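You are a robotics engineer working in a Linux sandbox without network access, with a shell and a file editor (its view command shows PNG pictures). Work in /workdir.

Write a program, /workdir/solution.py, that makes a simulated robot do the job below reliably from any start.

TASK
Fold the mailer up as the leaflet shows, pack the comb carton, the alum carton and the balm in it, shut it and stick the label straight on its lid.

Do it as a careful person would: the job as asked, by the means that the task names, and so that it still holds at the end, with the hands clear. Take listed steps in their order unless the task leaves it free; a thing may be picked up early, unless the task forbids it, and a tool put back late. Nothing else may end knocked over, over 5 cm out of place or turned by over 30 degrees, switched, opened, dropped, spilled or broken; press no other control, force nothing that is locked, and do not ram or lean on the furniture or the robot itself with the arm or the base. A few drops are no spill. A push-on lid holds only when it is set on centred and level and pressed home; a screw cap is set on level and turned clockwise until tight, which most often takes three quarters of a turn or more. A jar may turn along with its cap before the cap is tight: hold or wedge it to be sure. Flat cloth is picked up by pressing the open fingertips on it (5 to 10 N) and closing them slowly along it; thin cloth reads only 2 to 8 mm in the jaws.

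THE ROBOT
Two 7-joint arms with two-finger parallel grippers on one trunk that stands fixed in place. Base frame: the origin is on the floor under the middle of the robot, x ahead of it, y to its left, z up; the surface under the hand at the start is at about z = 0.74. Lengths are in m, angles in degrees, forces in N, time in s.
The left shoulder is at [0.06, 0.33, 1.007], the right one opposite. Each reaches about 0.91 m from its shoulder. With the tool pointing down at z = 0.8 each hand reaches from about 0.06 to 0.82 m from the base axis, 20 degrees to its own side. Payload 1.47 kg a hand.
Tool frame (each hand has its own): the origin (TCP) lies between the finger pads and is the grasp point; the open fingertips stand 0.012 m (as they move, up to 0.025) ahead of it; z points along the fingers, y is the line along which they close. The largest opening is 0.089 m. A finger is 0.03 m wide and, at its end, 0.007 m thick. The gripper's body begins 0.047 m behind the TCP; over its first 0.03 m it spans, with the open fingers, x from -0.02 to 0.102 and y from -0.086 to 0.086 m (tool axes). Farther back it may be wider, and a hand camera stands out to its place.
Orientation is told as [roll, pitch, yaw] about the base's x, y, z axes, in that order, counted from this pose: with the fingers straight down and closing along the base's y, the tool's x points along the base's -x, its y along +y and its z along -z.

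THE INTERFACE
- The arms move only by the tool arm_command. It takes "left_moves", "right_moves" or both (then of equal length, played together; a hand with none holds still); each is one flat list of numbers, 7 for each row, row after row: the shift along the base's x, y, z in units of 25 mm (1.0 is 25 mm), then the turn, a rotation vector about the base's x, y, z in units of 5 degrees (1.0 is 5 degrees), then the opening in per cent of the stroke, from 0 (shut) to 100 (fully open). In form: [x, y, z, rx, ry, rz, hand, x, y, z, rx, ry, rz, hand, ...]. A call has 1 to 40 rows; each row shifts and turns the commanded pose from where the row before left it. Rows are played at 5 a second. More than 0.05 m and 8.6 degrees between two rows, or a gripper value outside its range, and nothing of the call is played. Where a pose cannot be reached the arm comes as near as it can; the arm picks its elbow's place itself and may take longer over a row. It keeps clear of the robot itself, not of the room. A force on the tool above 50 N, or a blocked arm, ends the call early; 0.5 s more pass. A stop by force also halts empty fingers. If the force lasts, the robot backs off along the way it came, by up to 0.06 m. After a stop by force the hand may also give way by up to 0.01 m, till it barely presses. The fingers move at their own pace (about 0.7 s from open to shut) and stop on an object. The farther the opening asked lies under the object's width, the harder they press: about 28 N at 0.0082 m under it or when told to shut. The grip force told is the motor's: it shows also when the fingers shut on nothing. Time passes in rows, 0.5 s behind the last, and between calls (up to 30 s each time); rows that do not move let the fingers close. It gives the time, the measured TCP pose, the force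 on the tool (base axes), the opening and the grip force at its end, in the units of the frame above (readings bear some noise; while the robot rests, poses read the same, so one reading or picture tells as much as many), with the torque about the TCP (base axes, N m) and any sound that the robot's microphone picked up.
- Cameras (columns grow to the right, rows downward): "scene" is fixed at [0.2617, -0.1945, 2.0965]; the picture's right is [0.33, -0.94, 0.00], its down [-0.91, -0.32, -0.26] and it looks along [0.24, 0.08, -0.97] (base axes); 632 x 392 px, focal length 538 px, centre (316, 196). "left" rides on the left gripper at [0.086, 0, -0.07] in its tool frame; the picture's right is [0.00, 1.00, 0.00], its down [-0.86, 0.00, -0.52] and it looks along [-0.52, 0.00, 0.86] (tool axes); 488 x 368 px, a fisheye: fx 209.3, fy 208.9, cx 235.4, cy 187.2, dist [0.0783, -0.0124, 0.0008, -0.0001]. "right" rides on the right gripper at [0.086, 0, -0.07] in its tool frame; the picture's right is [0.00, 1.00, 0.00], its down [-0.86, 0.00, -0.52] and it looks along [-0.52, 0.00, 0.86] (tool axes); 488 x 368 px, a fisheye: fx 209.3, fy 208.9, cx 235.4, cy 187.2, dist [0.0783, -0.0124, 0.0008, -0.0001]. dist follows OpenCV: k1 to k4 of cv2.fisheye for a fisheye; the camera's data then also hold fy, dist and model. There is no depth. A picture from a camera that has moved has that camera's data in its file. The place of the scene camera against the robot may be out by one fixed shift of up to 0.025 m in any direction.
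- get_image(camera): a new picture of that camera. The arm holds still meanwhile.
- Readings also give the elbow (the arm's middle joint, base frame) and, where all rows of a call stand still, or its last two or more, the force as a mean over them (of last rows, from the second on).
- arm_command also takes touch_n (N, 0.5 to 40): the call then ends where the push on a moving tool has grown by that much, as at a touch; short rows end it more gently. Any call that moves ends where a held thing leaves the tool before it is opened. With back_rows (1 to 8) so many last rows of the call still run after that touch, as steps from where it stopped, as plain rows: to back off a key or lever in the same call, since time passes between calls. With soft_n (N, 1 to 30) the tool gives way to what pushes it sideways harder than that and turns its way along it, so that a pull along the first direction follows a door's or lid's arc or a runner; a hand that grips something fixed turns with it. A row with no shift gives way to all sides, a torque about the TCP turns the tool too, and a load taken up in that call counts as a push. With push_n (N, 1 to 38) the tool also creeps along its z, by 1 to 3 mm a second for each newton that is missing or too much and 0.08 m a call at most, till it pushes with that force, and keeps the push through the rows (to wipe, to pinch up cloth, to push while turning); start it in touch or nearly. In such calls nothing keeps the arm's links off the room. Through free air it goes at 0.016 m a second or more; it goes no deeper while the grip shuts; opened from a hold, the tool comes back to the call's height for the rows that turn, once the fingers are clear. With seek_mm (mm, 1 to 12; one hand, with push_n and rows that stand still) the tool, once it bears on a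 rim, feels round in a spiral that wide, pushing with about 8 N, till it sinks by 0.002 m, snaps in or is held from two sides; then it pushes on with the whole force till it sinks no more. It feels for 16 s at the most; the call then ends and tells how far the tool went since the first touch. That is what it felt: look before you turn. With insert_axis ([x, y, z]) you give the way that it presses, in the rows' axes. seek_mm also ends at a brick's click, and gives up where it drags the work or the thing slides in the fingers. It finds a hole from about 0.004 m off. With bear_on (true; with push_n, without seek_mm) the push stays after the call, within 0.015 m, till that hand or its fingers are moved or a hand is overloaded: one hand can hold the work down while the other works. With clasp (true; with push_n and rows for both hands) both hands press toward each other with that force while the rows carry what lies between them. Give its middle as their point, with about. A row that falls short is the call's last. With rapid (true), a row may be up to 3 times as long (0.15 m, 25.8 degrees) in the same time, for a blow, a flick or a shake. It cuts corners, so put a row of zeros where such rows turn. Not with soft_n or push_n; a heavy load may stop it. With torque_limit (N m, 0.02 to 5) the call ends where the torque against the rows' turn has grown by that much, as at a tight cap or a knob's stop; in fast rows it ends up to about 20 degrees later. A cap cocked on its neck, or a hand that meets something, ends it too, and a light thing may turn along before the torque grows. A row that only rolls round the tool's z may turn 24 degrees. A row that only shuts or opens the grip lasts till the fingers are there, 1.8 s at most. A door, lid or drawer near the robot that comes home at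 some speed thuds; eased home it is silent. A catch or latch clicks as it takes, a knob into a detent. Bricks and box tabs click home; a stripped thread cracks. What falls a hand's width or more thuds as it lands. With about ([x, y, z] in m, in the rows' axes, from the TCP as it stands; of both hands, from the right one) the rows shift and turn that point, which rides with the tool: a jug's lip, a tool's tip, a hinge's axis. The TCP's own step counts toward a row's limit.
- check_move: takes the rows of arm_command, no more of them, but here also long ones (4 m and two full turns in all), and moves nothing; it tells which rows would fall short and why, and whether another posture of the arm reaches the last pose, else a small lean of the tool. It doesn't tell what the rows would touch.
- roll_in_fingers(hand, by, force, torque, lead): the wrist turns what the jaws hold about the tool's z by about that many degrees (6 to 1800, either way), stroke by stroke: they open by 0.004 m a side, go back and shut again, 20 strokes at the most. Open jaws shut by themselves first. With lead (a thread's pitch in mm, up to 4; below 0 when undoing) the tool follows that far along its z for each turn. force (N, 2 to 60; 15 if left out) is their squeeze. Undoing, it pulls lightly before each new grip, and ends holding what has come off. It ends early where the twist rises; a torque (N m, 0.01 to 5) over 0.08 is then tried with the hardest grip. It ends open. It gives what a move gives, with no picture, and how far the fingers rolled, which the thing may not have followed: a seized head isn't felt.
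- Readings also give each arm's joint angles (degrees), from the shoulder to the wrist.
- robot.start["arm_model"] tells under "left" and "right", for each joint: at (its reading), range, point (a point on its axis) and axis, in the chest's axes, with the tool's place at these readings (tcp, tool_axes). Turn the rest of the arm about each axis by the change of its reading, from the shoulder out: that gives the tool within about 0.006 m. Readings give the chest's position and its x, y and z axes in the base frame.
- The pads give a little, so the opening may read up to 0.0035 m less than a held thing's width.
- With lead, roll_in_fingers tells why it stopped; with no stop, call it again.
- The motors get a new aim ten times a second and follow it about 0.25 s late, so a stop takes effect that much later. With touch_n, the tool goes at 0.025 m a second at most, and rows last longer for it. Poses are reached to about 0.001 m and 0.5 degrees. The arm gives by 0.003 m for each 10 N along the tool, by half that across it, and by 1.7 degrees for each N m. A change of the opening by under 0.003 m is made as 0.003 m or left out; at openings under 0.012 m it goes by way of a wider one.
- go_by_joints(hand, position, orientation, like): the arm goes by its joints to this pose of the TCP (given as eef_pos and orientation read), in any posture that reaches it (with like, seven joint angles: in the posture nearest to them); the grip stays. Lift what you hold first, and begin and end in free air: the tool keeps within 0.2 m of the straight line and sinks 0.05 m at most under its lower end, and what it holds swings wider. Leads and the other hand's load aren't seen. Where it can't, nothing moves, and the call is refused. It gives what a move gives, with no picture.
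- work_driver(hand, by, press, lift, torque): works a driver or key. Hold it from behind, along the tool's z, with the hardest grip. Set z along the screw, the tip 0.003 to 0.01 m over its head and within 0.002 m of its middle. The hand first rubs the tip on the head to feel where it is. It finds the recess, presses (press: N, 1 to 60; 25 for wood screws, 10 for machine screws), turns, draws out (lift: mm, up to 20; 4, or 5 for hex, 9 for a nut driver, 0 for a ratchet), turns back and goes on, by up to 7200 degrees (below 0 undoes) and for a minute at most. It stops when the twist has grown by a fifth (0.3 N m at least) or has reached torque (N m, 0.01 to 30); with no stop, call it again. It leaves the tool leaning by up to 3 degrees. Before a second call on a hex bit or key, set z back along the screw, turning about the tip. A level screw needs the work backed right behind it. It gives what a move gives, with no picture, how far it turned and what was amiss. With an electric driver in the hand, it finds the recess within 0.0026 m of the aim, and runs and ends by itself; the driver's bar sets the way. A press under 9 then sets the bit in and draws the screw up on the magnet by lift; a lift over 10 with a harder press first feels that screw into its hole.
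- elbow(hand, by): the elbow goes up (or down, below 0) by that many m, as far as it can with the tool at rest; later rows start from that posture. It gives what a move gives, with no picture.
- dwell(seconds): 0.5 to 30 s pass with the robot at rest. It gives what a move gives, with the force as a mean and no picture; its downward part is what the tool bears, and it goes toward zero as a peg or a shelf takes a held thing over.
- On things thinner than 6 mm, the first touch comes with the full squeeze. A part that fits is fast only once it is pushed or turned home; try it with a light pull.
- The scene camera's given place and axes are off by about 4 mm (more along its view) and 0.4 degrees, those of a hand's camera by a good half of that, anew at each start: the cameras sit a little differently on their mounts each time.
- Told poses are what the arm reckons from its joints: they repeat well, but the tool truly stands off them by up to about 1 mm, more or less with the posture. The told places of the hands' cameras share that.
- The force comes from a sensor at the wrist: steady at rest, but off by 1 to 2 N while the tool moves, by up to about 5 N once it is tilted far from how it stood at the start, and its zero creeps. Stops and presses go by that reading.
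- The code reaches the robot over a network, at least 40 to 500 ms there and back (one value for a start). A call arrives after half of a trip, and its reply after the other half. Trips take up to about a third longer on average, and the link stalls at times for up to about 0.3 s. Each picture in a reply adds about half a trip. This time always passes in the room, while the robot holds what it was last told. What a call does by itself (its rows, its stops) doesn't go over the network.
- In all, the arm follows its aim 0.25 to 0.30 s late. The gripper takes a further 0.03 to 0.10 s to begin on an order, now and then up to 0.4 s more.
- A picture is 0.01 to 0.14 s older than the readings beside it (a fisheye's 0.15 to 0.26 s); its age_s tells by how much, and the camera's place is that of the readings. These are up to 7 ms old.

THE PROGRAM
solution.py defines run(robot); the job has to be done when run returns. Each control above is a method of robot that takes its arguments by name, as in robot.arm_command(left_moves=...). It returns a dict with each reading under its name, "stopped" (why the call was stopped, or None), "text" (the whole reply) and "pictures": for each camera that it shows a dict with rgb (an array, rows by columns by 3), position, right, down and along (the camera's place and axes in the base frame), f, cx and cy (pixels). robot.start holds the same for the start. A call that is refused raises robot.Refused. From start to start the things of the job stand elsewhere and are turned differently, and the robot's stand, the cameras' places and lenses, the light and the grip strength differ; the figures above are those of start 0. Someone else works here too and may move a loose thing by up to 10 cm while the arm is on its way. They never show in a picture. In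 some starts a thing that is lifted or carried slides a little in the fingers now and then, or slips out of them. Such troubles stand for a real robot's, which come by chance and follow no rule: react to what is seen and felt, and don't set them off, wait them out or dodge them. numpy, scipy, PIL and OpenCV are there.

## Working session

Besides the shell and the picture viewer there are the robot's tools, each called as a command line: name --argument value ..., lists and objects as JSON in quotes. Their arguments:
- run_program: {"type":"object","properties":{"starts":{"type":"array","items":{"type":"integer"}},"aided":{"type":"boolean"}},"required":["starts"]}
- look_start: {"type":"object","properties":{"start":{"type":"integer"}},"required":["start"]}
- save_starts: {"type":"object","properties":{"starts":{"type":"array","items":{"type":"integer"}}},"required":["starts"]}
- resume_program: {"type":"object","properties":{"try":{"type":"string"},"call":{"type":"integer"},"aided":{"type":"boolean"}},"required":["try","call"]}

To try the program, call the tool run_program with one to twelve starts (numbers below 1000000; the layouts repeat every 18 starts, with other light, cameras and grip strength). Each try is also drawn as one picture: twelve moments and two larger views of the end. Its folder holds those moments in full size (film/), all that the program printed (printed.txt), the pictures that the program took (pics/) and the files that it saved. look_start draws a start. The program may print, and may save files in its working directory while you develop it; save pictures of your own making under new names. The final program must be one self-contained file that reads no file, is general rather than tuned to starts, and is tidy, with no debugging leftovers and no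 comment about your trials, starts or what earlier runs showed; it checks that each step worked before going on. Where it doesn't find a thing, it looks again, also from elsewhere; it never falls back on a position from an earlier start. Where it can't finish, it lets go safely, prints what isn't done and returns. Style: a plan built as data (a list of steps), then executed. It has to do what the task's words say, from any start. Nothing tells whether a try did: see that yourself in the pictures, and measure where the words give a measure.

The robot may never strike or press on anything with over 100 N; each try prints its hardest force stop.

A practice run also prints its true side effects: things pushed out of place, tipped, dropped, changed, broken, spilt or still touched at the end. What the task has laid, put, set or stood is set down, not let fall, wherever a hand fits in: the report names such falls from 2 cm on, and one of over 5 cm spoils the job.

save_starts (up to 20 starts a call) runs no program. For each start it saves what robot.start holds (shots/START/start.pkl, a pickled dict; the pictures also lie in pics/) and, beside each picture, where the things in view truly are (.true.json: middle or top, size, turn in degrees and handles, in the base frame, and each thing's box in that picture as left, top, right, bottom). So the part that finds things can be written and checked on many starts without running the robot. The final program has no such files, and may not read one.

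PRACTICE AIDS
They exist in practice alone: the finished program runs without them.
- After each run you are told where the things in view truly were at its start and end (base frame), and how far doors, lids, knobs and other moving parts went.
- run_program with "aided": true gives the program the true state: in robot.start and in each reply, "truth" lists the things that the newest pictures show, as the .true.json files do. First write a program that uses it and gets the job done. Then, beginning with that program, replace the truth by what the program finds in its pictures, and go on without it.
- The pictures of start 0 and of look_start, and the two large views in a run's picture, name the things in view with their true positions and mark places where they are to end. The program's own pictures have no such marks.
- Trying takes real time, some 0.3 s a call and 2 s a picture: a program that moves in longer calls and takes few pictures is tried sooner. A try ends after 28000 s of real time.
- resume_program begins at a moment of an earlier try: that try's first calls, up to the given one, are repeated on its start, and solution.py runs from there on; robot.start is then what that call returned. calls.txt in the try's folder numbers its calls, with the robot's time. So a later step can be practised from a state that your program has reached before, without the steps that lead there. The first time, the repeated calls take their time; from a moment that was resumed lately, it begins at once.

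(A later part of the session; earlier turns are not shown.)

```bash
cd /workdir/dev; ./brief 063 2>&1 | head -150
```

```text
# 063_start18 L0
roll and lock the left side: the side wall did not lock.
  889 stuck [16.9,6.7,0.0] -16.1  [489,9,-95] err [0.3,1.6,0.2]
press the label down: the label lies askew.
  926 stuck [16.8,7.1,0.0] -15.9  [489,8,-95] err [0.4,1.0,0.1]
press the label down: the label lies askew.
  960 stuck [16.7,7.0,0.0] -15.9  [490,8,-95] err [1.2,0.8,0.1]
press the label down: the label lies askew.
FAILED 23 press the label down
wall 19:39 20:42 cpu 170
# 063_start19 L1
stand the back wall upright: the back wall sprang back.
stand the back wall upright: the back wall sprang back.
stand the back wall upright: the back wall sprang back.
FAILED 14 stand the back wall upright
wall 19:39 20:11 cpu 140
# 063_start21 L3
lay the label on the lid: a hand fell short of its pose.
lay the label on the lid: a hand fell short of its pose.
lay the label on the lid: a hand fell short of its pose.
FAILED 22 lay the label on the lid
wall 19:39 20:27 cpu 169
# 063_start22 L4
lay the mailer square to the robot: the load slipped from the fingers.
lay the mailer square to the robot: the fingers did not get down beside the balm.
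  811 stuck [21.2,1.0,0.0] -0.2  [482,11,-97] err [-0.8,-0.3,0.0]
END 811 t 1414 max err [9.4,3.2,5.2]
wall 19:39 20:31 cpu 161
# 063_start23 L5
roll and lock the left side: the fingers found nothing to press on.
pack the comb carton: the mailer does not look as expected.
shut the lid: a hand fell short of its pose.
shut the lid: a hand fell short of its pose.
shut the lid: a hand fell short of its pose.
FAILED 21 shut the lid
wall 19:39 20:35 cpu 189
# 063_start25 L7
pack the balm: the load slipped from the fingers.
  799 stuck [20.9,-0.2,0.0] 0.3  [467,-10,-98] err [1.1,0.2,-0.5]
END 799 t 1562 max err [7.8,2.4,5.2]
wall 19:40 20:34 cpu 165
# 063_start26 L8
roll and lock the left side: the side wall did not lock.
  894 stuck [22.2,2.0,0.0] -0.1  [408,34,-97] err [0.0,0.4,-0.2] low=39/90 lwt=55/86 liw=66/94
END 894 t 1227 max err [4.2,3.1,2.9]
wall 19:40 20:29 cpu 146
# 063_start28 L10
  802 stuck [18.2,0.0,0.0] -0.3  [480,13,-98] err [-0.5,0.6,0.5]
END 802 t 1413 max err [7.4,4.2,5.5]
wall 19:39 20:28 cpu 144
# 063_start29 L11
crease the tuck flap: the flap sprang back.
crease the tuck flap: the fingers missed the flap.
crease the tuck flap: the fingers missed the flap.
FAILED 18 crease the tuck flap
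wall 19:40 20:16 cpu 144
# 063_start30 L12
start the front wall's crease: the front wall stayed flat.
  816 stuck [22.9,1.4,0.0] -0.1  [480,78,-93] err [1.1,-0.7,-0.3] l=92/83 rlw=113/102 rwt=72/86
END 816 t 1211 max err [3.3,1.8,2.5]
wall 19:40 20:26 cpu 141
# 063_start31 L13
pack the alum carton: the load slipped from the fingers.
  800 stuck [22.3,1.2,0.0] -0.3  [458,6,-94] err [1.4,0.6,0.1] l=92/86
END 800 t 1118 max err [6.6,2.7,4.7]
wall 19:39 20:22 cpu 142
# 063_start34 L16
fold the front wall up: the mailer does not look as expected.
shut the lid: the lid sprang open.
shut the lid: the lid sprang open.
shut the lid: the lid sprang open.
FAILED 21 shut the lid
wall 19:39 20:29 cpu 168
```

```bash
cd /workdir/dev; wc -l src/*.py; cat src/p0_geometry.py src/p1_shapes.py src/p4_motion.py
```

```text
  179 src/p0_geometry.py
  111 src/p1_shapes.py
  172 src/p2_vision.py
  122 src/p3_room.py
  214 src/p4_motion.py
  160 src/p5_job.py
  177 src/p6_prepare.py
  279 src/p7_fold.py
  127 src/p8_pack.py
  197 src/p9_close.py
   81 src/pz_plan.py
 1819 total
"""Fold a flat mailer into a box, pack three goods in it, shut it and label it.

Lengths are in mm and angles in degrees. The mailer's own frame has its origin on
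the table under the middle of its floor: u runs to the right along the walls, v
toward the lid and z up. A side is -1 (left) or +1 (right), for hands and panels.
"""
import re
from contextlib import suppress
from typing import Callable, NamedTuple

import cv2
import numpy as np
from scipy.optimize import least_squares
from scipy.spatial.transform import Rotation

LEFT, RIGHT = SIDES = (-1, 1)
X, Y, Z = np.eye(3)
TABLE = 740.0                        # height of the table in the base frame
CARD = 3.0                           # thickness of the mailer's board
FLOOR_V = 43.5                       # half depth of its floor
WALL_TOP = 68.2                      # height of its double side walls
LID_TOP = 66.5                       # and of its shut lid
DOWN = np.diag([-1.0, 1.0, -1.0])    # tool axes at orientation [0, 0, 0]


class Trouble(Exception):
    """Something did not go as planned; the step may be tried again."""


def need(condition, complaint):
    if not condition:
        raise Trouble(complaint)


# ---------------------------------------------------------------- geometry

def sin(angle):
    return np.sin(np.radians(angle))


def cos(angle):
    return np.cos(np.radians(angle))


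def wrap(angle):
    return (angle + 180) % 360 - 180


def bearing(vector):
    return np.degrees(np.arctan2(vector[1], vector[0]))


def heading(angle):
    return np.array([cos(angle), sin(angle), 0.0])


def unit(vector):
    vector = np.asarray(vector, float)
    return vector / np.maximum(np.linalg.norm(vector, axis=-1, keepdims=True), 1e-12)


def rot(axis, angle):
    x, y, z = unit(axis)
    k = np.array([[0, -z, y], [z, 0, -x], [-y, x, 0]])
    return np.eye(3) + sin(angle) * k + (1 - cos(angle)) * k @ k


def turned(spin):
    return rot(spin, np.linalg.norm(spin))


def span(first, last, step=5):
    return np.linspace(first, last, int(abs(last - first) / step) + 2)


def ramp(x, *knots):
    """Piecewise linear function through the (x, y) knots."""
    return np.interp(x, *zip(*knots))


class Pose(NamedTuple):
    """A hand's tool centre point, its axes (as columns) and its opening."""
    p: np.ndarray
    R: np.ndarray
    w: float

    def plus(self, shift):
        return self._replace(p=self.p + shift)

    def opened(self, w):
        return self._replace(w=w)


def between(start, end):
    """The shift and the rotation vector that lead from one pose to another."""
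    return end.p - start.p, Rotation.from_matrix(end.R @ start.R.T).as_rotvec(degrees=True)


class Frame:
    """A frame that lies on the table."""

    def __init__(self, x, y, yaw):
        self.origin, self.yaw, self.R = np.array([x, y, TABLE]), yaw, rot(Z, yaw)

    def point(self, local):
        return self.origin + np.asarray(local, float) @ self.R.T

    def local(self, point):
        return (point - self.origin) @ self.R

    def __call__(self, pose):
        return Pose(self.point(pose.p), self.R @ pose.R, pose.w)

    def relative(self, pose):
        return Pose(self.local(pose.p), self.R.T @ pose.R, pose.w)


class Crease:
    """A fold line through `origin`; its panel runs `out` at angle 0 and folds toward `up`."""

    def __init__(self, origin, out, up=Z):
        self.origin, self.out, self.up = np.array(origin, float), unit(out), unit(up)
        self.axis = np.cross(self.out, self.up)

    def along(self, angle):
        return cos(angle) * self.out + sin(angle) * self.up

    def inward(self, angle):
        return cos(angle) * self.up - sin(angle) * self.out

    def at(self, angle, radius, outside=CARD / 2):
        """A point beside the panel, on its outer face unless told otherwise."""
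        return self.origin + radius * self.along(angle) - outside * self.inward(angle)

    def swing(self, angle, point):
        return self.origin + rot(self.axis, angle) @ (point - self.origin)

    def carry(self, angle, pose):
        return Pose(self.swing(angle, pose.p), rot(self.axis, angle) @ pose.R, pose.w)


def tool(back, camera):
    """Tool axes from the direction fingertips-to-wrist and the side that the camera is on."""
    z = -unit(back)
    x = unit(camera - z * (z @ camera))
    return np.array([x, np.cross(z, x), z]).T


def leaning(angle, toward, camera):
    return tool(cos(angle) * Z + sin(angle) * toward, camera)


def slanted(side, outward, frontward, camera):
    """A tool whose wrist lies out to one side of the mailer and toward its front."""
    return turned([frontward, side * outward, 0]) @ tool(Z, camera)


def fingers_ahead(w):
    """How far the fingertips stand ahead of the tool centre point at this opening."""
    return np.sqrt(55 ** 2 - (w / 2 - 9) ** 2) - 29.9


def tips_at(point, R, w=0.0, spot=(0, 0, 0)):
    """The pose that puts a spot of the fingertips (tool axes, from their middle) at a point."""
    return Pose(np.asarray(point, float) - R @ (np.asarray(spot) + fingers_ahead(w) * Z), R, w)


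def leading_corner(R, w, direction):
    """The spot of the fingertips that comes first when they move in this direction."""
    return np.clip(30 * (direction @ R), -1, 1) * [15, w / 2 + 7, 0]


def blade(R, point, normal):
    """The pose in which the shut fingers just touch a plane from behind."""
    corners = np.array([[x, y, z] for x in (-15, 15)
                        for y, z in ((-7, 0), (7, 0), (-13, -11), (13, -11))])
    return tips_at(point - normal * (corners @ R.T @ normal).max(), R)


# ---------------------------------------------------------------- shapes

class Panel(NamedTuple):
    """A convex flat piece; it hinges on its parent `crease` mm from the origin along `out`."""
    outline: list
    parent: object = None
    out: np.ndarray = X
    crease: float = 0.0


def mailer_panels():
    def across(half):
        return half + [(-u, v) for u, v in half[::-1]]

    def strip(u0, v0, u1, v1):
        return [(u0, -v0), (u1, -v1), (u1, v1), (u0, v0)]

    ear = [(80, 47), (116, 47), (118.5, 50), (118.5, 92), (95, 107), (80, 107)]
    wing = [(72.2, 112), (90, 115), (103, 122), (116, 133), (128, 148), (128, 167), (72.2, 187)]
    panels = {
        "floor": Panel(across([(83.2, -FLOOR_V), (83.2, FLOOR_V)])),
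        "front": Panel(across([(80, -FLOOR_V), (80, -110)]), "floor", -Y, FLOOR_V),
        "back": Panel(across([(80, FLOOR_V), (80, 108.6)]), "floor", Y, FLOOR_V),
        "lid": Panel(across([(73, 108.6), (73, 193)]), "back", Y, 108.6),
        "flap": Panel(across([(68, 192.1), (68, 236), (62, 248), (50, 253)]), "lid", Y, 192.1),
    }
    for s in SIDES:
        for name, outline, parent, crease in (
                ("front ear", [(u, -v) for u, v in ear], "front", 80),
                ("back ear", ear, "back", 80),
                ("wing", wing, "lid", 72.2),
                ("outer", strip(83.2, 45, 148.2, 45), "floor", 83.2),
                ("top", strip(148.2, 41.5, 155.2, 41.5), ("outer", s), 148.2),
                ("inner", strip(155.2, 41.5, 218.5, 38.3), ("top", s), 155.2)):
            panels[name, s] = Panel([(s * u, v) for u, v in outline], parent, s * X, crease)
    return panels


class Shape:
    """Hinged panels. A state is a dict of "x", "y", "yaw", "z" and each panel's fold."""

    def __init__(self, panels, thickness, spacing):
        self.panels, self.thickness = panels, thickness
        self.faces, self.middles, rims = [], [], []
        for index, panel in enumerate(panels.values()):
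            corners = np.array([(u, v, 0) for u, v in panel.outline], float)
            middle = corners.mean(0) + thickness / 2 * Z
            faces = [(*Z, thickness), (*-Z, 0)]
            for a, b in zip(corners, np.roll(corners, 1, 0)):
                tangent = unit(b - a)
                normal = np.cross(tangent, Z)
                normal *= np.sign(normal @ (a - middle))
                faces.append((*normal, normal @ a))
                count = max(1, round(np.linalg.norm(b - a) / spacing))
                rims += [(index, *(a + (b - a) * (k + 0.5) / count + z * Z), *tangent)
                         for k in range(count) for z in (0, thickness)]
            self.faces.append(np.array(faces))
            self.middles.append(middle)
        rims = np.array(rims)
        self.owner, self.rim, self.tangent = rims[:, 0].astype(int), rims[:, 1:4], rims[:, 4:]

    def placed(self, state):
        """Each panel's rotation and shift in the base frame."""
        frames = {None: (rot(Z, state["yaw"]),
                         np.array([state["x"], state["y"], TABLE + state.get("z", 0)]))}
        for name, panel in self.panels.items():
            R, t = frames[panel.parent]
            if state.get(name):
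                fold = rot((panel.out[1], -panel.out[0], 0), state[name])
                hinge = panel.out * panel.crease + self.thickness / 2 * Z
                R, t = R @ fold, t + R @ (hinge - fold @ hinge)
            frames[name] = R, t
        return [np.array([frames[name][k] for name in self.panels]) for k in (0, 1)]

    def points(self, state, which=slice(None)):
        R, t = self.placed(state)
        owner = self.owner[which]
        return np.einsum("nij,nj->ni", R[owner], self.rim[which]) + t[owner]

    def hit(self, placed, eye, rays):
        """Which of the rays from the eye meet a panel."""
        met = np.zeros(len(rays), bool)
        for R, t, faces in zip(*placed, self.faces):
            normals = faces[:, :3] @ R.T
            rate = rays @ normals.T + 1e-12
            reach = (faces[:, 3] - normals @ (eye - t)) / rate
            enter = np.where(rate < 0, reach, 0).max(1)
            met |= enter < np.where(rate > 0, reach, np.inf).min(1)
        return met

    def contour(self, state, view, everywhere=False):
        """The rim points on the silhouette: their indices, places, tangents and outward normals."""
        R, t = placed = self.placed(state)
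        points = self.points(state)
        tangents = np.einsum("nij,nj->ni", R[self.owner], self.tangent)
        middles = (np.einsum("nij,nj->ni", R, self.middles) + t)[self.owner]
        rays = unit(points - view.eye)
        outward = unit(np.cross(tangents, rays))
        outward *= np.sign((outward * (points - middles)).sum(1))[:, None]
        keep = np.flatnonzero(view.shows(view.project(points)) | everywhere)
        for pixels in (0.01, 1.5, 3):
            beside = rays[keep] + outward[keep] * pixels / view.f[0]
            keep = keep[~self.hit(placed, view.eye, beside)]
        return keep, points[keep], tangents[keep], outward[keep]


MAILER = Shape(mailer_panels(), CARD, 6)
LABEL_OUTLINE = [(-38, -22), (38, -22), (38, 22), (-38, 22)]
LABEL = Shape({"label": Panel(LABEL_OUTLINE)}, 0.1, 3)


# ---------------------------------------------------------------- motion

FULL_OPENING = 88.8
WRIST = 247.0    # from the tool centre point back to the wrist
GIVE = 0.3       # mm by which an arm yields to each newton


def row(start, end):
    """The row of arm_command that leads from one pose to the next."""
    shift, spin = between(start, end)
    return [*shift / 25, *spin / 5, min(100, 100 * end.w / FULL_OPENING)]


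class Arm:
    """An arm's joints, as the robot describes them."""

    def __init__(self, model, chest):
        self.at, self.limits = np.array(model["at"]), np.transpose(model["range"])
        self.joints = list(zip(1000 * np.add(chest, model["point"]), model["axis"]))
        self.tool = Pose(1000 * np.add(chest, model["tcp"]), np.transpose(model["tool_axes"]), 0)
        self.shoulder = self.joints[0][0]

    def pose_at(self, angles):
        p, R, w = self.tool
        for (point, axis), angle in reversed(list(zip(self.joints, angles - self.at))):
            turn = rot(axis, angle)
            p, R = point + turn @ (p - point), turn @ R
        return Pose(p, R, w)

    def direction(self, pose):
        """The bearing of the wrist from the shoulder."""
        return bearing(pose.p - WRIST * pose.R[:, 2] - self.shoulder)

    def posture(self, pose):
        """How strained the arm is at this pose, and its easiest joint angles there."""
        easy = np.array([self.direction(pose) * self.joints[0][1][2], 10, 0, 110, 0, 60, 0])
        limits = self.limits + [[10], [-10]]

        def errors(angles):
            shift, spin = between(self.pose_at(angles), pose)
            return [*shift, *4 * spin, *(angles - easy) * [8, 1, 8, 1, 2, 2, 1] / 200]

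        tries = [least_squares(errors, np.clip([*easy[:6], roll], *limits), bounds=limits, ftol=1e-3)
                 for roll in (-120, 0, 120)]
        best = min(tries, key=lambda result: result.cost)
        return np.linalg.norm(best.fun), best.x


class Rig:
    """The robot's two arms, and the latest of each of its readings."""

    def __init__(self, robot):
        self.robot, self.reply = robot, robot.start
        self.hands = [Hand(self, side) for side in SIDES]
        self.clicks = 0    # how many have been heard

    def call(self, control, **arguments):
        try:
            reply = getattr(self.robot, control)(**arguments)
        except self.robot.Refused as refusal:
            raise Trouble(f"{control} was refused: {refusal}") from refusal
        self.reply = {**self.reply, **reply}
        self.clicks += "click" in str(reply.get("heard"))

    def move(self, paths, step=40.0, turn=8.0, **options):
        """Take each hand through its list of poses in straight rows, and see that they arrive."""
        waypoints = [[hand.aim for hand in paths]]
        for goals in zip(*paths.values()):
            legs = [(aim, goal, between(aim, goal)) for aim, goal in zip(waypoints[-1], goals)]
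            count = max(1, *(int(np.ceil(max(np.linalg.norm(shift) / step,
                                             np.linalg.norm(spin) / turn)))
                             for _, _, (shift, spin) in legs))
            waypoints += [[Pose(aim.p + part * shift, turned(part * spin) @ aim.R, goal.w)
                           for aim, goal, (shift, spin) in legs]
                          for part in np.arange(1, count + 1) / count]
        del waypoints[0]
        while waypoints:
            del waypoints[:self.play(dict(zip(paths, zip(*waypoints[:40]))), options)]

    def play(self, paths, options):
        """Play one row for each pose; tell how many of them are done with (None: the whole move)."""
        self.call("arm_command", **options, **{
            f"{hand.name}_moves": np.ravel([row(*leg) for leg in zip((hand.aim, *path), path)]).tolist()
            for hand, path in paths.items()})
        stop, text = self.reply["stopped"] or "", self.reply["text"]
        astray = "out of reach" in text and any(hand.strayed_from(path[-1]) for hand, path in paths.items())
        holders = {hand: [hand.aim] for hand in self.hands if hand.holds and hand not in paths}
        for hand, path in paths.items():
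            hand.aim = path[-1]
        if stop or astray or "push_n" in options:
            for hand in self.hands if stop else paths:
                hand.resync()
        parted, touched = "left the tool" in stop, "as was asked" in stop
        need(not (parted and any(hand.carries for hand in paths)), "the load slipped from the fingers")
        need(parted or touched or not stop, stop)
        need(stop or not astray, "a hand fell short of its pose")
        if stop and holders:    # a stop takes the push off both hands
            self.move(holders)
        return int(re.search(r"row (\d+)", stop)[1]) if parted else None if touched else len(path)


def clearance(pose, points):
    """How far a hand that comes along its fingers to this pose stays from the points."""
    x, y, z = ((points - pose.p) @ pose.R - fingers_ahead(pose.w) * Z).T
    parts = ((-15, 15, pose.w / 2 + 11, 0),         # fingers: from x, to x, half width, depth
             (-18, 18, 50 + 0.38 * pose.w, 50),     # their linkage
             (-28, 112, 52, 62), (-57, 0, 30, 105))    # the body and what it bears
    return min(np.max([x0 - x, x - x1, abs(y) - half, z + depth], 0).min()
               for x0, x1, half, depth in parts)


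class Hand:
    def __init__(self, rig, side):
        self.rig, self.side, self.name = rig, side, "left" if side == LEFT else "right"
        self.arm = Arm(rig.robot.start["arm_model"][self.name], rig.reply["chest position"])
        self.aim = self.pose            # the pose last asked for
        self.zero = np.zeros(3)         # the force reading in free air
        self.holds = None               # how or where it keeps the mailer in place
        self.carries = None             # the pose in which it took what it carries

    def reading(self, name):
        return np.array(self.rig.reply[f"{self.name}_{name}"], float)

    @property
    def pose(self):
        R = Rotation.from_euler("xyz", self.reading("orientation"), degrees=True).as_matrix()
        opening = min(FULL_OPENING, 1000 * self.reading("opening"))
        return Pose(1000 * self.reading("eef_pos"), R @ DOWN, opening)

    @property
    def force(self):
        return self.reading("contact_force") - self.zero

    def tips(self, spot=(0, 0, 0)):
        p, R, w = self.pose
        return p + R @ (np.asarray(spot) + fingers_ahead(w) * Z)

    def resync(self):
        self.aim = self.pose.opened(self.aim.w)

    def strayed_from(self, pose, distance=10, angle=4):
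        shift, spin = between(self.pose, pose)
        return np.linalg.norm(shift) > distance or np.linalg.norm(spin) > angle

    def go(self, *poses, **options):
        self.rig.move({self: poses}, **options)

    def shift(self, shift, **options):
        self.go(self.aim.plus(shift), **options)

    def withdraw(self, distance):
        self.shift(-distance * self.aim.R[:, 2])

    def grip(self, w):
        self.go(self.aim.opened(w))

    def push(self, force, direction, *poses, **options):
        """Push with this force, at rest or on the way through the poses."""
        self.go(*(poses or [self.aim] * 7), insert_axis=list(map(float, direction)),
                push_n=float(np.clip(force - self.zero @ direction, 1, 38)), **options)

    def ease_off(self, shift):
        """Leave a push, during which the arm's true aim has crept on."""
        self.shift(shift, step=np.linalg.norm(shift) / 3)
        self.resync()

    def bear(self, force):
        """Sink until the fingers press straight down with this force."""
        lowest = self.aim.p[2] - GIVE * force - 10
        for _ in range(8):
            excess = self.force - force * Z
            excess[:2] *= np.linalg.norm(excess[:2]) > 4
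            if np.linalg.norm(excess) < 1 + force / 10 or self.aim.p[2] < lowest:
                break
            self.shift(np.clip(GIVE * excess, -7, 7))
        need(self.force[2] > force / 2, "the fingers found nothing to press on")

    def lean_and_twist(self, pose):
        """The tool's lean from upright, and the bearing of its camera as the wrist can reach it."""
        back, arm = -pose.R[:, 2], self.arm.direction(pose)
        lean = unit(np.cross(Z, back)) * np.degrees(np.arccos(np.clip(back[2], -1, 1)))
        return lean, arm + wrap(bearing(turned(-lean) @ pose.R[:, 0]) - arm)

    def crossing(self, goal):
        """Poses that lead straight to the goal, with the wrist turning the way it can."""
        (lean0, twist0), (lean1, twist1) = map(self.lean_and_twist, (self.aim, goal))
        return [Pose(self.aim.p + part * (goal.p - self.aim.p),
                     turned(lean0 + part * (lean1 - lean0))
                     @ tool(Z, heading(twist0 + part * (twist1 - twist0))), goal.w)
                for part in np.linspace(0, 1, int(abs(twist1 - twist0) / 30) + 2)[1:]]

    def swing_to(self, pose):
        """Go by the joints, which leaves the arm in an easy posture."""
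        self.rig.call("go_by_joints", hand=self.name, position=(pose.p / 1000).tolist(),
                      orientation=Rotation.from_matrix(pose.R @ DOWN).as_euler("xyz", True).tolist(),
                      like=self.arm.posture(pose)[1].tolist())
        self.resync()
        need(not self.rig.reply["stopped"], self.rig.reply["stopped"])

    def fly(self, goal, height):
        """Go to a pose in free air by way of this height above the table."""
        first, last = (pose.plus(Z * max(0, TABLE + height - pose.p[2])) for pose in (self.aim, goal))
        if self.strayed_from(first):
            self.go(first)
        try:
            self.swing_to(last)
        except Trouble:    # from an upright tool, the wrist can bend any way
            self.go(*self.crossing(last._replace(R=turned(-self.lean_and_twist(last)[0]) @ last.R)))
            try:
                self.swing_to(last)
            except Trouble:
                self.go(last)
        self.go(goal)
        self.zero = self.reading("contact_force")
```

```bash
cd /workdir/dev; cat src/p5_job.py src/p7_fold.py
```

```text
# ---------------------------------------------------------------- the workplace

SQUARE = -90.0              # the mailer's yaw when its front wall faces the robot
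SIDE_RESTS = (0, 50, 90)    # a side wall lies flat, has sprung back or is locked
MISHAPS = {"back": {"lid": 58}, "lid": {"flap": 55}}    # what may be folded instead of a panel


class Job:
    """The hands, the cameras and all that has been seen so far."""

    def __init__(self, robot):
        self.rig = Rig(robot)
        self.hands = dict(zip(SIDES, self.rig.hands))
        self.cameras = {hand.name: Camera(robot.start["pictures"][hand.name]["rgb"])
                        for hand in self.hands.values()}
        self.mailer = {}      # its state, as last seen
        self.folds = {}       # the angles that its creased panels are expected at
        self.room = None
        self.goods = {}       # the frame of each good that is not packed yet
        self.feeder = None    # the frame of the label on its feeder
        self.lifted = set()   # the names of the things that have been on their way to the box
        self.views = []

    @property
    def place(self):
        return np.array([self.mailer[name] for name in ("x", "y", "yaw")])

    @property
    def box(self):
        return Frame(*self.place)

    def photograph(self, *sides):
        self.rig.call("dwell", seconds=0.5)
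        self.views = []
        for side in sides or SIDES:
            name = self.hands[side].name
            self.rig.call("get_image", camera=name)
            self.views.append(View(self.rig.reply["pictures"][name], self.cameras[name]))
        return self.views

    def expect(self, folds):
        self.folds.update(folds)
        self.mailer.update(folds)

    def look(self, *unsure):
        """Find the mailer's place and folds anew; the unsure panels may be at any angle."""
        views = self.photograph()
        slack = {"x": 4, "y": 4, "yaw": 2, "lid": 2, **{name: 4 for name in self.folds}}

        def merit(folds):
            confirmed, denied = agreement(MAILER, {**state, **folds}, views)
            surprise = sum(min(8, abs(angle - state.get(name, 0)) / 3) for name, angle in folds.items())
            return confirmed - 2 * denied - surprise

        for radius, turn, step in ((0, 0, 0), (24, 8, 3), (120, 30, 8), (240, 180, 14)):
            state, found = {**self.mailer, **self.folds}, {}
            if radius:
                state = search(MAILER, state, views, radius, turn, step)
            for name in unsure:
                angles = SIDE_RESTS if "outer" in name else (*range(-25, 91, 5), state.get(name, 0))
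                options = [{name: angle} for angle in angles]
                options += [{**option, **MISHAPS[name]} for option in options if name in MISHAPS]
                found.update(max(options, key=merit))
                state.update(found)
            state, _ = fit(MAILER, state, views, {**slack, **dict.fromkeys(found, 5)})
            confirmed, denied = agreement(MAILER, state, views)
            if confirmed > 30 + 4 * denied:
                self.mailer = state
                self.folds.update({name: state[name] for name in found})
                return
        raise Trouble("the mailer does not look as expected")

    def sight_goods(self):
        """Note where the latest pictures show the goods, and tell which ones they show."""
        seen = {good: find_good(good, self.views, self.room) for good in self.goods}
        seen = {good: frame for good, frame in seen.items() if frame}
        self.goods.update(seen)
        return seen

    def fly(self, side, pose):
        """Take a hand over everything on the table to a pose given in the base frame."""
        top = MAILER.points(self.mailer)[:, 2].max() - TABLE
        self.let_go(side)
        self.hands[side].fly(pose, max(top, FEEDER_TOP) + 75)

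    def stand_off(self, *sides, away=190):
        """Lift hands clear of the mailer, to where their cameras see it."""
        for s in sides:
            spot = (max(self.mailer["x"] - 20, 400), self.mailer["y"] - away * s, TABLE + 250)
            pose = tips_at(spot, leaning(15, -s * Y, -s * Y))
            if self.hands[s].strayed_from(pose):
                self.fly(s, pose)

    def let_go(self, side):
        hand = self.hands[side]
        if hand.holds == "grip":
            hand.grip(40)
            self.expect({"front": 90 if self.folds.get(("outer", LEFT), 0) > 70 else 74})
        elif hand.holds == "astride":
            hand.grip(FULL_OPENING)
        elif hand.holds:
            hand.shift((hand.pose.p[2] - hand.aim.p[2] + 35 - fingers_ahead(hand.aim.w)) * Z)
            hand.grip(0)
        if hand.holds:
            hand.holds = None
            hand.withdraw(80)

    def press_down(self, s, u, v, w, force, look=True):
        """Pin the mailer to the table with the fingertips of hand s."""
        hand, R = self.hands[s], leaning(12, s * X, s * X)

        def above(z, opening=0):
            return self.box(tips_at((u, v, CARD + z), R, opening, (15, 0, 0)))

        self.fly(s, above(85))
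        if look:
            self.look()
        hand.go(above(85), above(9))
        hand.go(above(6, w), above(1.5, w))
        hand.holds = "floor"
        hand.bear(force)

    def grip_front_wall(self, s, u):
        """Hold the mailer by its front wall with hand s, its floor lightly on the table."""
        hand = self.hands[s]
        if hand.holds == "grip":
            return

        def at(v, z, w):
            return self.box(tips_at((s * u, v - FLOOR_V, z), leaning(15, s * X, s * X), w))

        self.fly(s, at(-6, 85, 44))
        self.look("front")
        hand.go(at(-6, 75, 44), at(-6, 30, 44))
        hand.go(at(0, 30, 14))
        hand.holds = "grip"
        hand.grip(0)
        need(1 < hand.pose.w < 5, "the fingers missed the front wall")
        hand.bear(4)
        self.expect({"front": 90})
        self.look()

    def press_wall(self, s, wall):
        """Pin the box to the table by the top edge of its "front" wall or of its "side" wall s."""
        hand = self.hands[s]
        spot, out, lean, w, force = {
            "side": ((s * 84.7, -20, WALL_TOP), s * X, 18, 16, 18),
            "front": ((0, -FLOOR_V - CARD / 2, WALL_TOP), -Y, 16, 40, 25)}[wall]
        if hand.holds == wall:
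            return

        def above(z, aside=0):
            return self.box(tips_at(spot + z * Z + aside * out, leaning(lean, out, out), w, (-6, 0, 0)))

        self.fly(s, above(50, 30))
        self.look()
        hand.go(above(12), above(2))
        hand.holds = wall
        hand.bear(force)
        self.look()
# ---------------------------------------------------------------- folding the tray
#
# Card springs back by almost half of its fold, so each panel is bent well past upright.

def trace(job, hand, pose_at, angles, **options):
    """Take a hand through the poses, given in the mailer's frame, for these fold angles."""
    box = job.box
    hand.go(*(box(pose_at(angle)) for angle in angles), **options)


def start_back_wall(job):
    """Bend the lid up a little by the friction of a pad against the cut edge of its wing."""
    hand, crease = job.hands[RIGHT], Crease((0, FLOOR_V, CARD / 2), Y)
    spot, out = np.array([90, 180.6, 0]), heading(70.3)
    R = leaning(5, out, np.cross(out, Z))    # the other finger stays above the card
    pad = (0, 35 * np.sign(R[:, 1] @ out), 0)
    beside = tips_at(spot + 8 * out + 2 * Z, R, 70, pad)
    if job.mailer.get("back", 0) > 9:
        return
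    job.press_down(LEFT, -25, -2, 0, 25)
    job.fly(RIGHT, job.box(beside.plus(45 * Z)))
    job.look()
    box, angles = job.box, (0, 10, 25, 42, 60)
    hand.go(box(beside))
    hand.push(6, -Z)
    for _ in range(4):
        hand.push(10, box.R @ -out)
        if hand.force @ box.R @ out > 7.5 and (box.local(hand.tips(pad)) - spot) @ out < 2:
            break
    for a, b in zip(angles, angles[1:]):
        rise = box.R @ (crease.swing(b, spot) - crease.swing(a, spot))
        hand.push(5, box.R @ rot(crease.axis, (a + b) / 2) @ -out, hand.aim.plus(rise), step=4)
        pk('lift')
    hand.ease_off(box.R @ (35 * out - 5 * Z))
    hand.shift(30 * Z)
    job.look("back")
    need(job.mailer["back"] > 9, "the back wall stayed flat")


def fold_back_wall(job):
    """Raise the lid by its flap, then push near its foot, so that its own crease is spared."""
    hand, crease = job.hands[RIGHT], Crease((0, FLOOR_V, CARD / 2), Y)

    def behind_lid(angle):
        R = rot(X, -ramp(angle, (36, 0), (60, 46), (108, 0))) @ leaning(38, X, Y)
        spot = crease.at(angle, ramp(angle, (60, 168), (76, 88)), ramp(angle, (0, 30), (40, 26), (58, 1.5)))
        return tips_at(spot + ramp(angle, (60, 50), (76, 22)) * X, R, 0,
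                       (-15, ramp(angle, (95, -7), (115, 7)), 0))

    first = np.clip(job.mailer["back"] - 6, 14, 30)
    job.fly(RIGHT, job.box(behind_lid(first).plus(42 * X)))
    if job.mailer["back"] < 32:
        if job.hands[LEFT].holds is None:
            job.press_down(LEFT, -25, -2, 0, 25)
        trace(job, hand, behind_lid, span(first, 60))
        pk('60')
        trace(job, hand, behind_lid, [*span(60, 76), 76])
        pk('76')
        trace(job, hand, behind_lid, [*span(76, 30, 10)])
        job.expect({"back": 37})
    job.press_down(LEFT, -190, 0, 64, 28)
    job.look()
    trace(job, hand, behind_lid, [*span(30, 143), 143])
    pk('143')
    trace(job, hand, behind_lid, [*span(143, 55, 10)])
    hand.shift(job.box.R @ (65, 0, 20))
    job.expect({"back": 64})
    job.stand_off(RIGHT)
    job.look("back")
    need(job.mailer["back"] > 55, "the back wall sprang back")


def start_front_wall(job):
    """Tip the mailer back by its lid, get a finger under the front wall and scoop that up."""
    hand, holder = job.hands[RIGHT], job.hands[LEFT]
    front, back = Crease((32, -FLOOR_V, CARD / 2), -Y), Crease((-30, FLOOR_V, CARD / 2), Y)

    def scooping(spot, w=26):
        return tips_at(spot, leaning(ramp(spot[2], (30, 45), (55, 32)), -Y, X), w, (0, w / 2, 0))

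    def on_lid(angle):
        R = leaning(12, -X, -X)
        return tips_at(back.at(angle, 185, -CARD / 2), R, 0, leading_corner(R, 0, -back.inward(angle)))

    if job.mailer.get("front", 0) > 30:
        return
    job.stand_off(*SIDES)
    job.look("back", "front")
    upright = job.mailer["back"]
    job.fly(RIGHT, job.box(scooping((32, -124, 7), 50)))
    job.fly(LEFT, job.box(on_lid(upright + 8)))
    trace(job, holder, on_lid, span(upright + 8, upright - 12, 2))
    pk('tipped')
    hand.go(job.box(scooping((32, -88, 7), 50)), step=8)
    trace(job, holder, on_lid, span(upright - 12, upright + 8, 2))
    job.press_down(LEFT, -35, 8, 0, 25, look=False)
    job.expect({"front": 15})
    job.look("front")
    need(job.mailer["front"] > 8, "the finger did not get under the front wall")
    trace(job, hand, lambda angle: scooping(front.at(angle, ramp(angle, (20, 47), (60, 57)))),
          [*span(15, 105, 10), 105, *span(105, 60, 15)])
    hand.shift(job.box.R @ (0, -65, 0))
    job.expect({"front": 42})
    job.stand_off(RIGHT)
    job.look("front")
    need(job.mailer["front"] > 30, "the front wall stayed flat")


def fold_front_wall(job):
    hand, crease = job.hands[RIGHT], Crease((32, -FLOOR_V, CARD / 2), -Y)

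    def shoving(angle):
        lean = ramp(angle, (30, 52), (45, 50), (90, 22), (140, 8))
        R = tool((-0.1, -sin(lean), cos(lean)), -X)
        return tips_at(crease.at(angle, 57.5), R, 0, leading_corner(R, 0, crease.inward(angle)))

    job.press_down(LEFT, -168, 0, 64, 27)
    job.fly(RIGHT, job.box(shoving(30).plus((0, -30, 10))))
    job.look()
    trace(job, hand, shoving, [*span(30, 155), 155, *span(155, 70, 10)])
    hand.shift(job.box.R @ (0, -15, 70))
    job.expect({"front": 72})
    job.stand_off(RIGHT)
    job.look("front")
    need(job.mailer["front"] > 62, "the front wall sprang back")


def sweep_ear(job, s, ear, behind_ear, away, last):
    """Turn an ear in with the flat of the shut fingers, coming from its outer face."""
    hand = job.hands[s]
    job.fly(s, job.box(behind_ear(-25).plus((s * 54, away, 50))))
    job.look()
    hand.go(job.box(behind_ear(-25).plus((s * 4, away, 0))))
    trace(job, hand, behind_ear, [*span(-25, last, 10), last, *span(last, last / 2, 15)])
    hand.shift(job.box.R @ (s * 40, 0, 60))
    job.expect({ear: 82})
    job.look(ear)
    need(job.mailer[ear] > 58, "the ear sprang back")


def fold_back_ear(job, s):
    wall = Crease((s * 80, FLOOR_V, CARD / 2), Y)

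    def behind_ear(angle):
        lean = ramp(angle, (0, job.mailer["back"] - 2), (30, 63))
        height = ramp(angle, (-20, 34), (30, 26), (90, 17), (140, 16), (170, 17))
        crease = Crease(wall.at(lean, height, 0), s * X, wall.inward(lean))
        return blade(slanted(s, 38, ramp(angle, (40, 0), (90, 12)), -s * X),
                     crease.at(angle, ramp(angle, (90, 29), (150, 25))), crease.inward(angle))

    job.stand_off(s)
    job.press_down(-s, -s * 35, 6, 36, 20)    # the spread knuckles keep both walls from following
    job.look("back", "front")
    sweep_ear(job, s, ("back ear", s), behind_ear, 10, 160)


def fold_front_ear(job, s):
    crease = Crease((s * 80, -FLOOR_V, 27), s * X, Y)

    def behind_ear(angle):
        return blade(slanted(s, 35, 0, -s * X), crease.at(angle, 29), crease.inward(angle))

    job.grip_front_wall(-s, 52)
    sweep_ear(job, s, ("front ear", s), behind_ear, -10, 172)


def rolling(s, angle):
    """The hand's pose while the inner wall points at this angle: 0 flat, 90 up, 270 home."""
    lean = ramp(angle, (120, 40), (180, 20), (215, 10), (240, 0))
    R = rot(Y, s * lean) @ tool((0, -ramp(angle, (60, 0), (140, 0.2)), 1), Y)
    outer = np.sign(R[0, 1]) * s
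    if angle <= 90:
        slack = max(0, 35 * np.tan(np.radians(40 - angle)))
        spot = Crease((s * 83.2, -15, CARD / 2), s * X).at(angle, 100, CARD / 2 + slack)
        return tips_at(spot, R, 0, (0, -7 * outer, 0))
    spot = Crease((s * 79.7, -15, 67), s * X).at(angle, ramp(angle, (90, 34.5), (150, 47)), 5)
    w = ramp(angle, (90, 0), (140, 48))
    if angle >= 180:
        w = (ramp(angle, (225, 84.7), (245, 88)) - s * spot[0]) / cos(lean)
    spot += Z * ramp(angle, (245, 0), (262, 5))
    spot -= R[:, 2] * ramp(angle, (60, 0), (140, 3))
    return tips_at(spot, R, w, (0, -outer * (w / 2 + ramp(angle, (150, 7), (170, 0))), 0))


def raise_side(job, s):
    """Get a finger under a flat side, while the other hand tilts the mailer, and raise it."""
    hand, holder = job.hands[s], job.hands[-s]
    pivot, tilt, first = (85, 22, 52) if job.mailer.get(("outer", -s), 0) > 45 else (218, 11, 35)
    edge, R, level = Crease((-s * pivot, 0, 0), s * X), rolling(s, 0).R, holder.aim
    end = edge.swing(tilt, np.array([s * 219, -15, 0]))

    def under(out, up):
        return job.box(tips_at(end + (s * out, 0, up), R, 0, (0, -7 * s * np.sign(R[0, 1]), 0)))

    job.fly(s, under(40, 10))
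    trace(job, holder, lambda angle: edge.carry(angle, job.box.relative(level)), span(0, tilt))
    hand.go(under(20, -40), under(-12, -42))
    job.rig.move({hand: [job.box(rolling(s, first))], holder: [level]}, step=8)
    job.expect({("outer", s): 50})
    for a, b in ((first, 140), (140, 185)):
        trace(job, hand, lambda angle: rolling(s, angle), [*span(a, b, 8), b])


def catch_side(job, s):
    """Take a side that has sprung back half way between the fingers, and raise it."""
    hand, crease = job.hands[s], Crease((s * 83.2, 0, CARD / 2), s * X)
    first = job.mailer["outer", s] - 96
    pose = job.box(crease.carry(first, rolling(s, 175)))
    job.fly(s, pose.plus(-50 * pose.R[:, 2]))
    trace(job, hand, lambda angle: crease.carry(angle, rolling(s, 175)), span(first, 0))


def seat_tab(job, s, force):
    """Pinch a rolled side wall together and press on its top; tell whether its tab clicked home."""
    hand, clicks = job.hands[s], job.rig.clicks
    for _ in range(3):    # the tab drags on the floor; rising fingers help it along
        hand.grip(0)
        hand.shift(4 * Z, step=1)
        pinched = hand.pose.w
        tr('pinched', pinched)
        hand.grip(pinched + 4)
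        hand.shift(-9 * Z, step=3)
        if pinched < 12:
            break
    hand.go(*[hand.aim.opened(30)] * 2, hand.aim.opened(30).plus(60 * Z))
    need(pinched < 16, "the inner wall stuck on the floor")
    hand.go(*(job.box(tips_at((s * 80, -10, z), tool((0, -0.1, 1), Y))) for z in (85, 85, 70)))
    hand.bear(force)
    hand.shift(40 * Z)
    return job.rig.clicks > clicks


def roll_side(job, s):
    """Raise a side wall over the ears, roll its inner half down and lock its tab."""
    hand, outer = job.hands[s], job.mailer.get(("outer", s), 0)
    locked = {("outer", s): 89.5, ("top", s): 86, ("inner", s): 94, ("front ear", s): 89,
              ("back ear", s): 89, "front": 90}
    if outer > 70:
        return job.expect(locked)
    job.stand_off(s)
    job.grip_front_wall(-s, 38 if job.mailer.get(("outer", -s), 0) > 45 else 52)
    (catch_side if outer > 28 else raise_side)(job, s)
    job.expect({("top", s): 55, ("inner", s): 50})
    for a, b, step in ((185, 245, 8), (245, 268, 3)):
        trace(job, hand, lambda angle: rolling(s, angle), [*span(a, b, step), b])
    astride = hand.aim.opened(34)
    for force in (12, 18, 24):
        if seat_tab(job, s, force):
            break
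        pk('no click')
        hand.go(*[astride.plus(70 * Z)] * 3, astride)
    else:
        hand.shift(70 * Z)
    job.expect(locked)
    job.stand_off(s)
    job.look(("outer", s))
    need(job.mailer["outer", s] > 70, "the side wall did not lock")
    job.expect(locked)


def stand_back_wall(job):
    hand, crease = job.hands[RIGHT], Crease((50, FLOOR_V, CARD / 2), Y)

    def behind_lid(angle):
        spot = crease.at(angle, 170, CARD / 2 + 25 * cos(angle))
        return tips_at(spot, slanted(RIGHT, 38, 0, Y), 0, (-15, 0, 0))

    job.stand_off(RIGHT)
    job.grip_front_wall(LEFT, 38)
    first = job.mailer["back"] - 6
    job.fly(RIGHT, job.box(behind_lid(first).plus(70 * X)))
    trace(job, hand, behind_lid, [*span(first, 96), 96, *span(96, 70)])
    hand.shift(job.box.R @ (90, 0, 0))
    job.expect({"back": 90})
    job.stand_off(*SIDES)
    job.look("back")
    need(job.mailer["back"] > 85, "the back wall sprang back")
```

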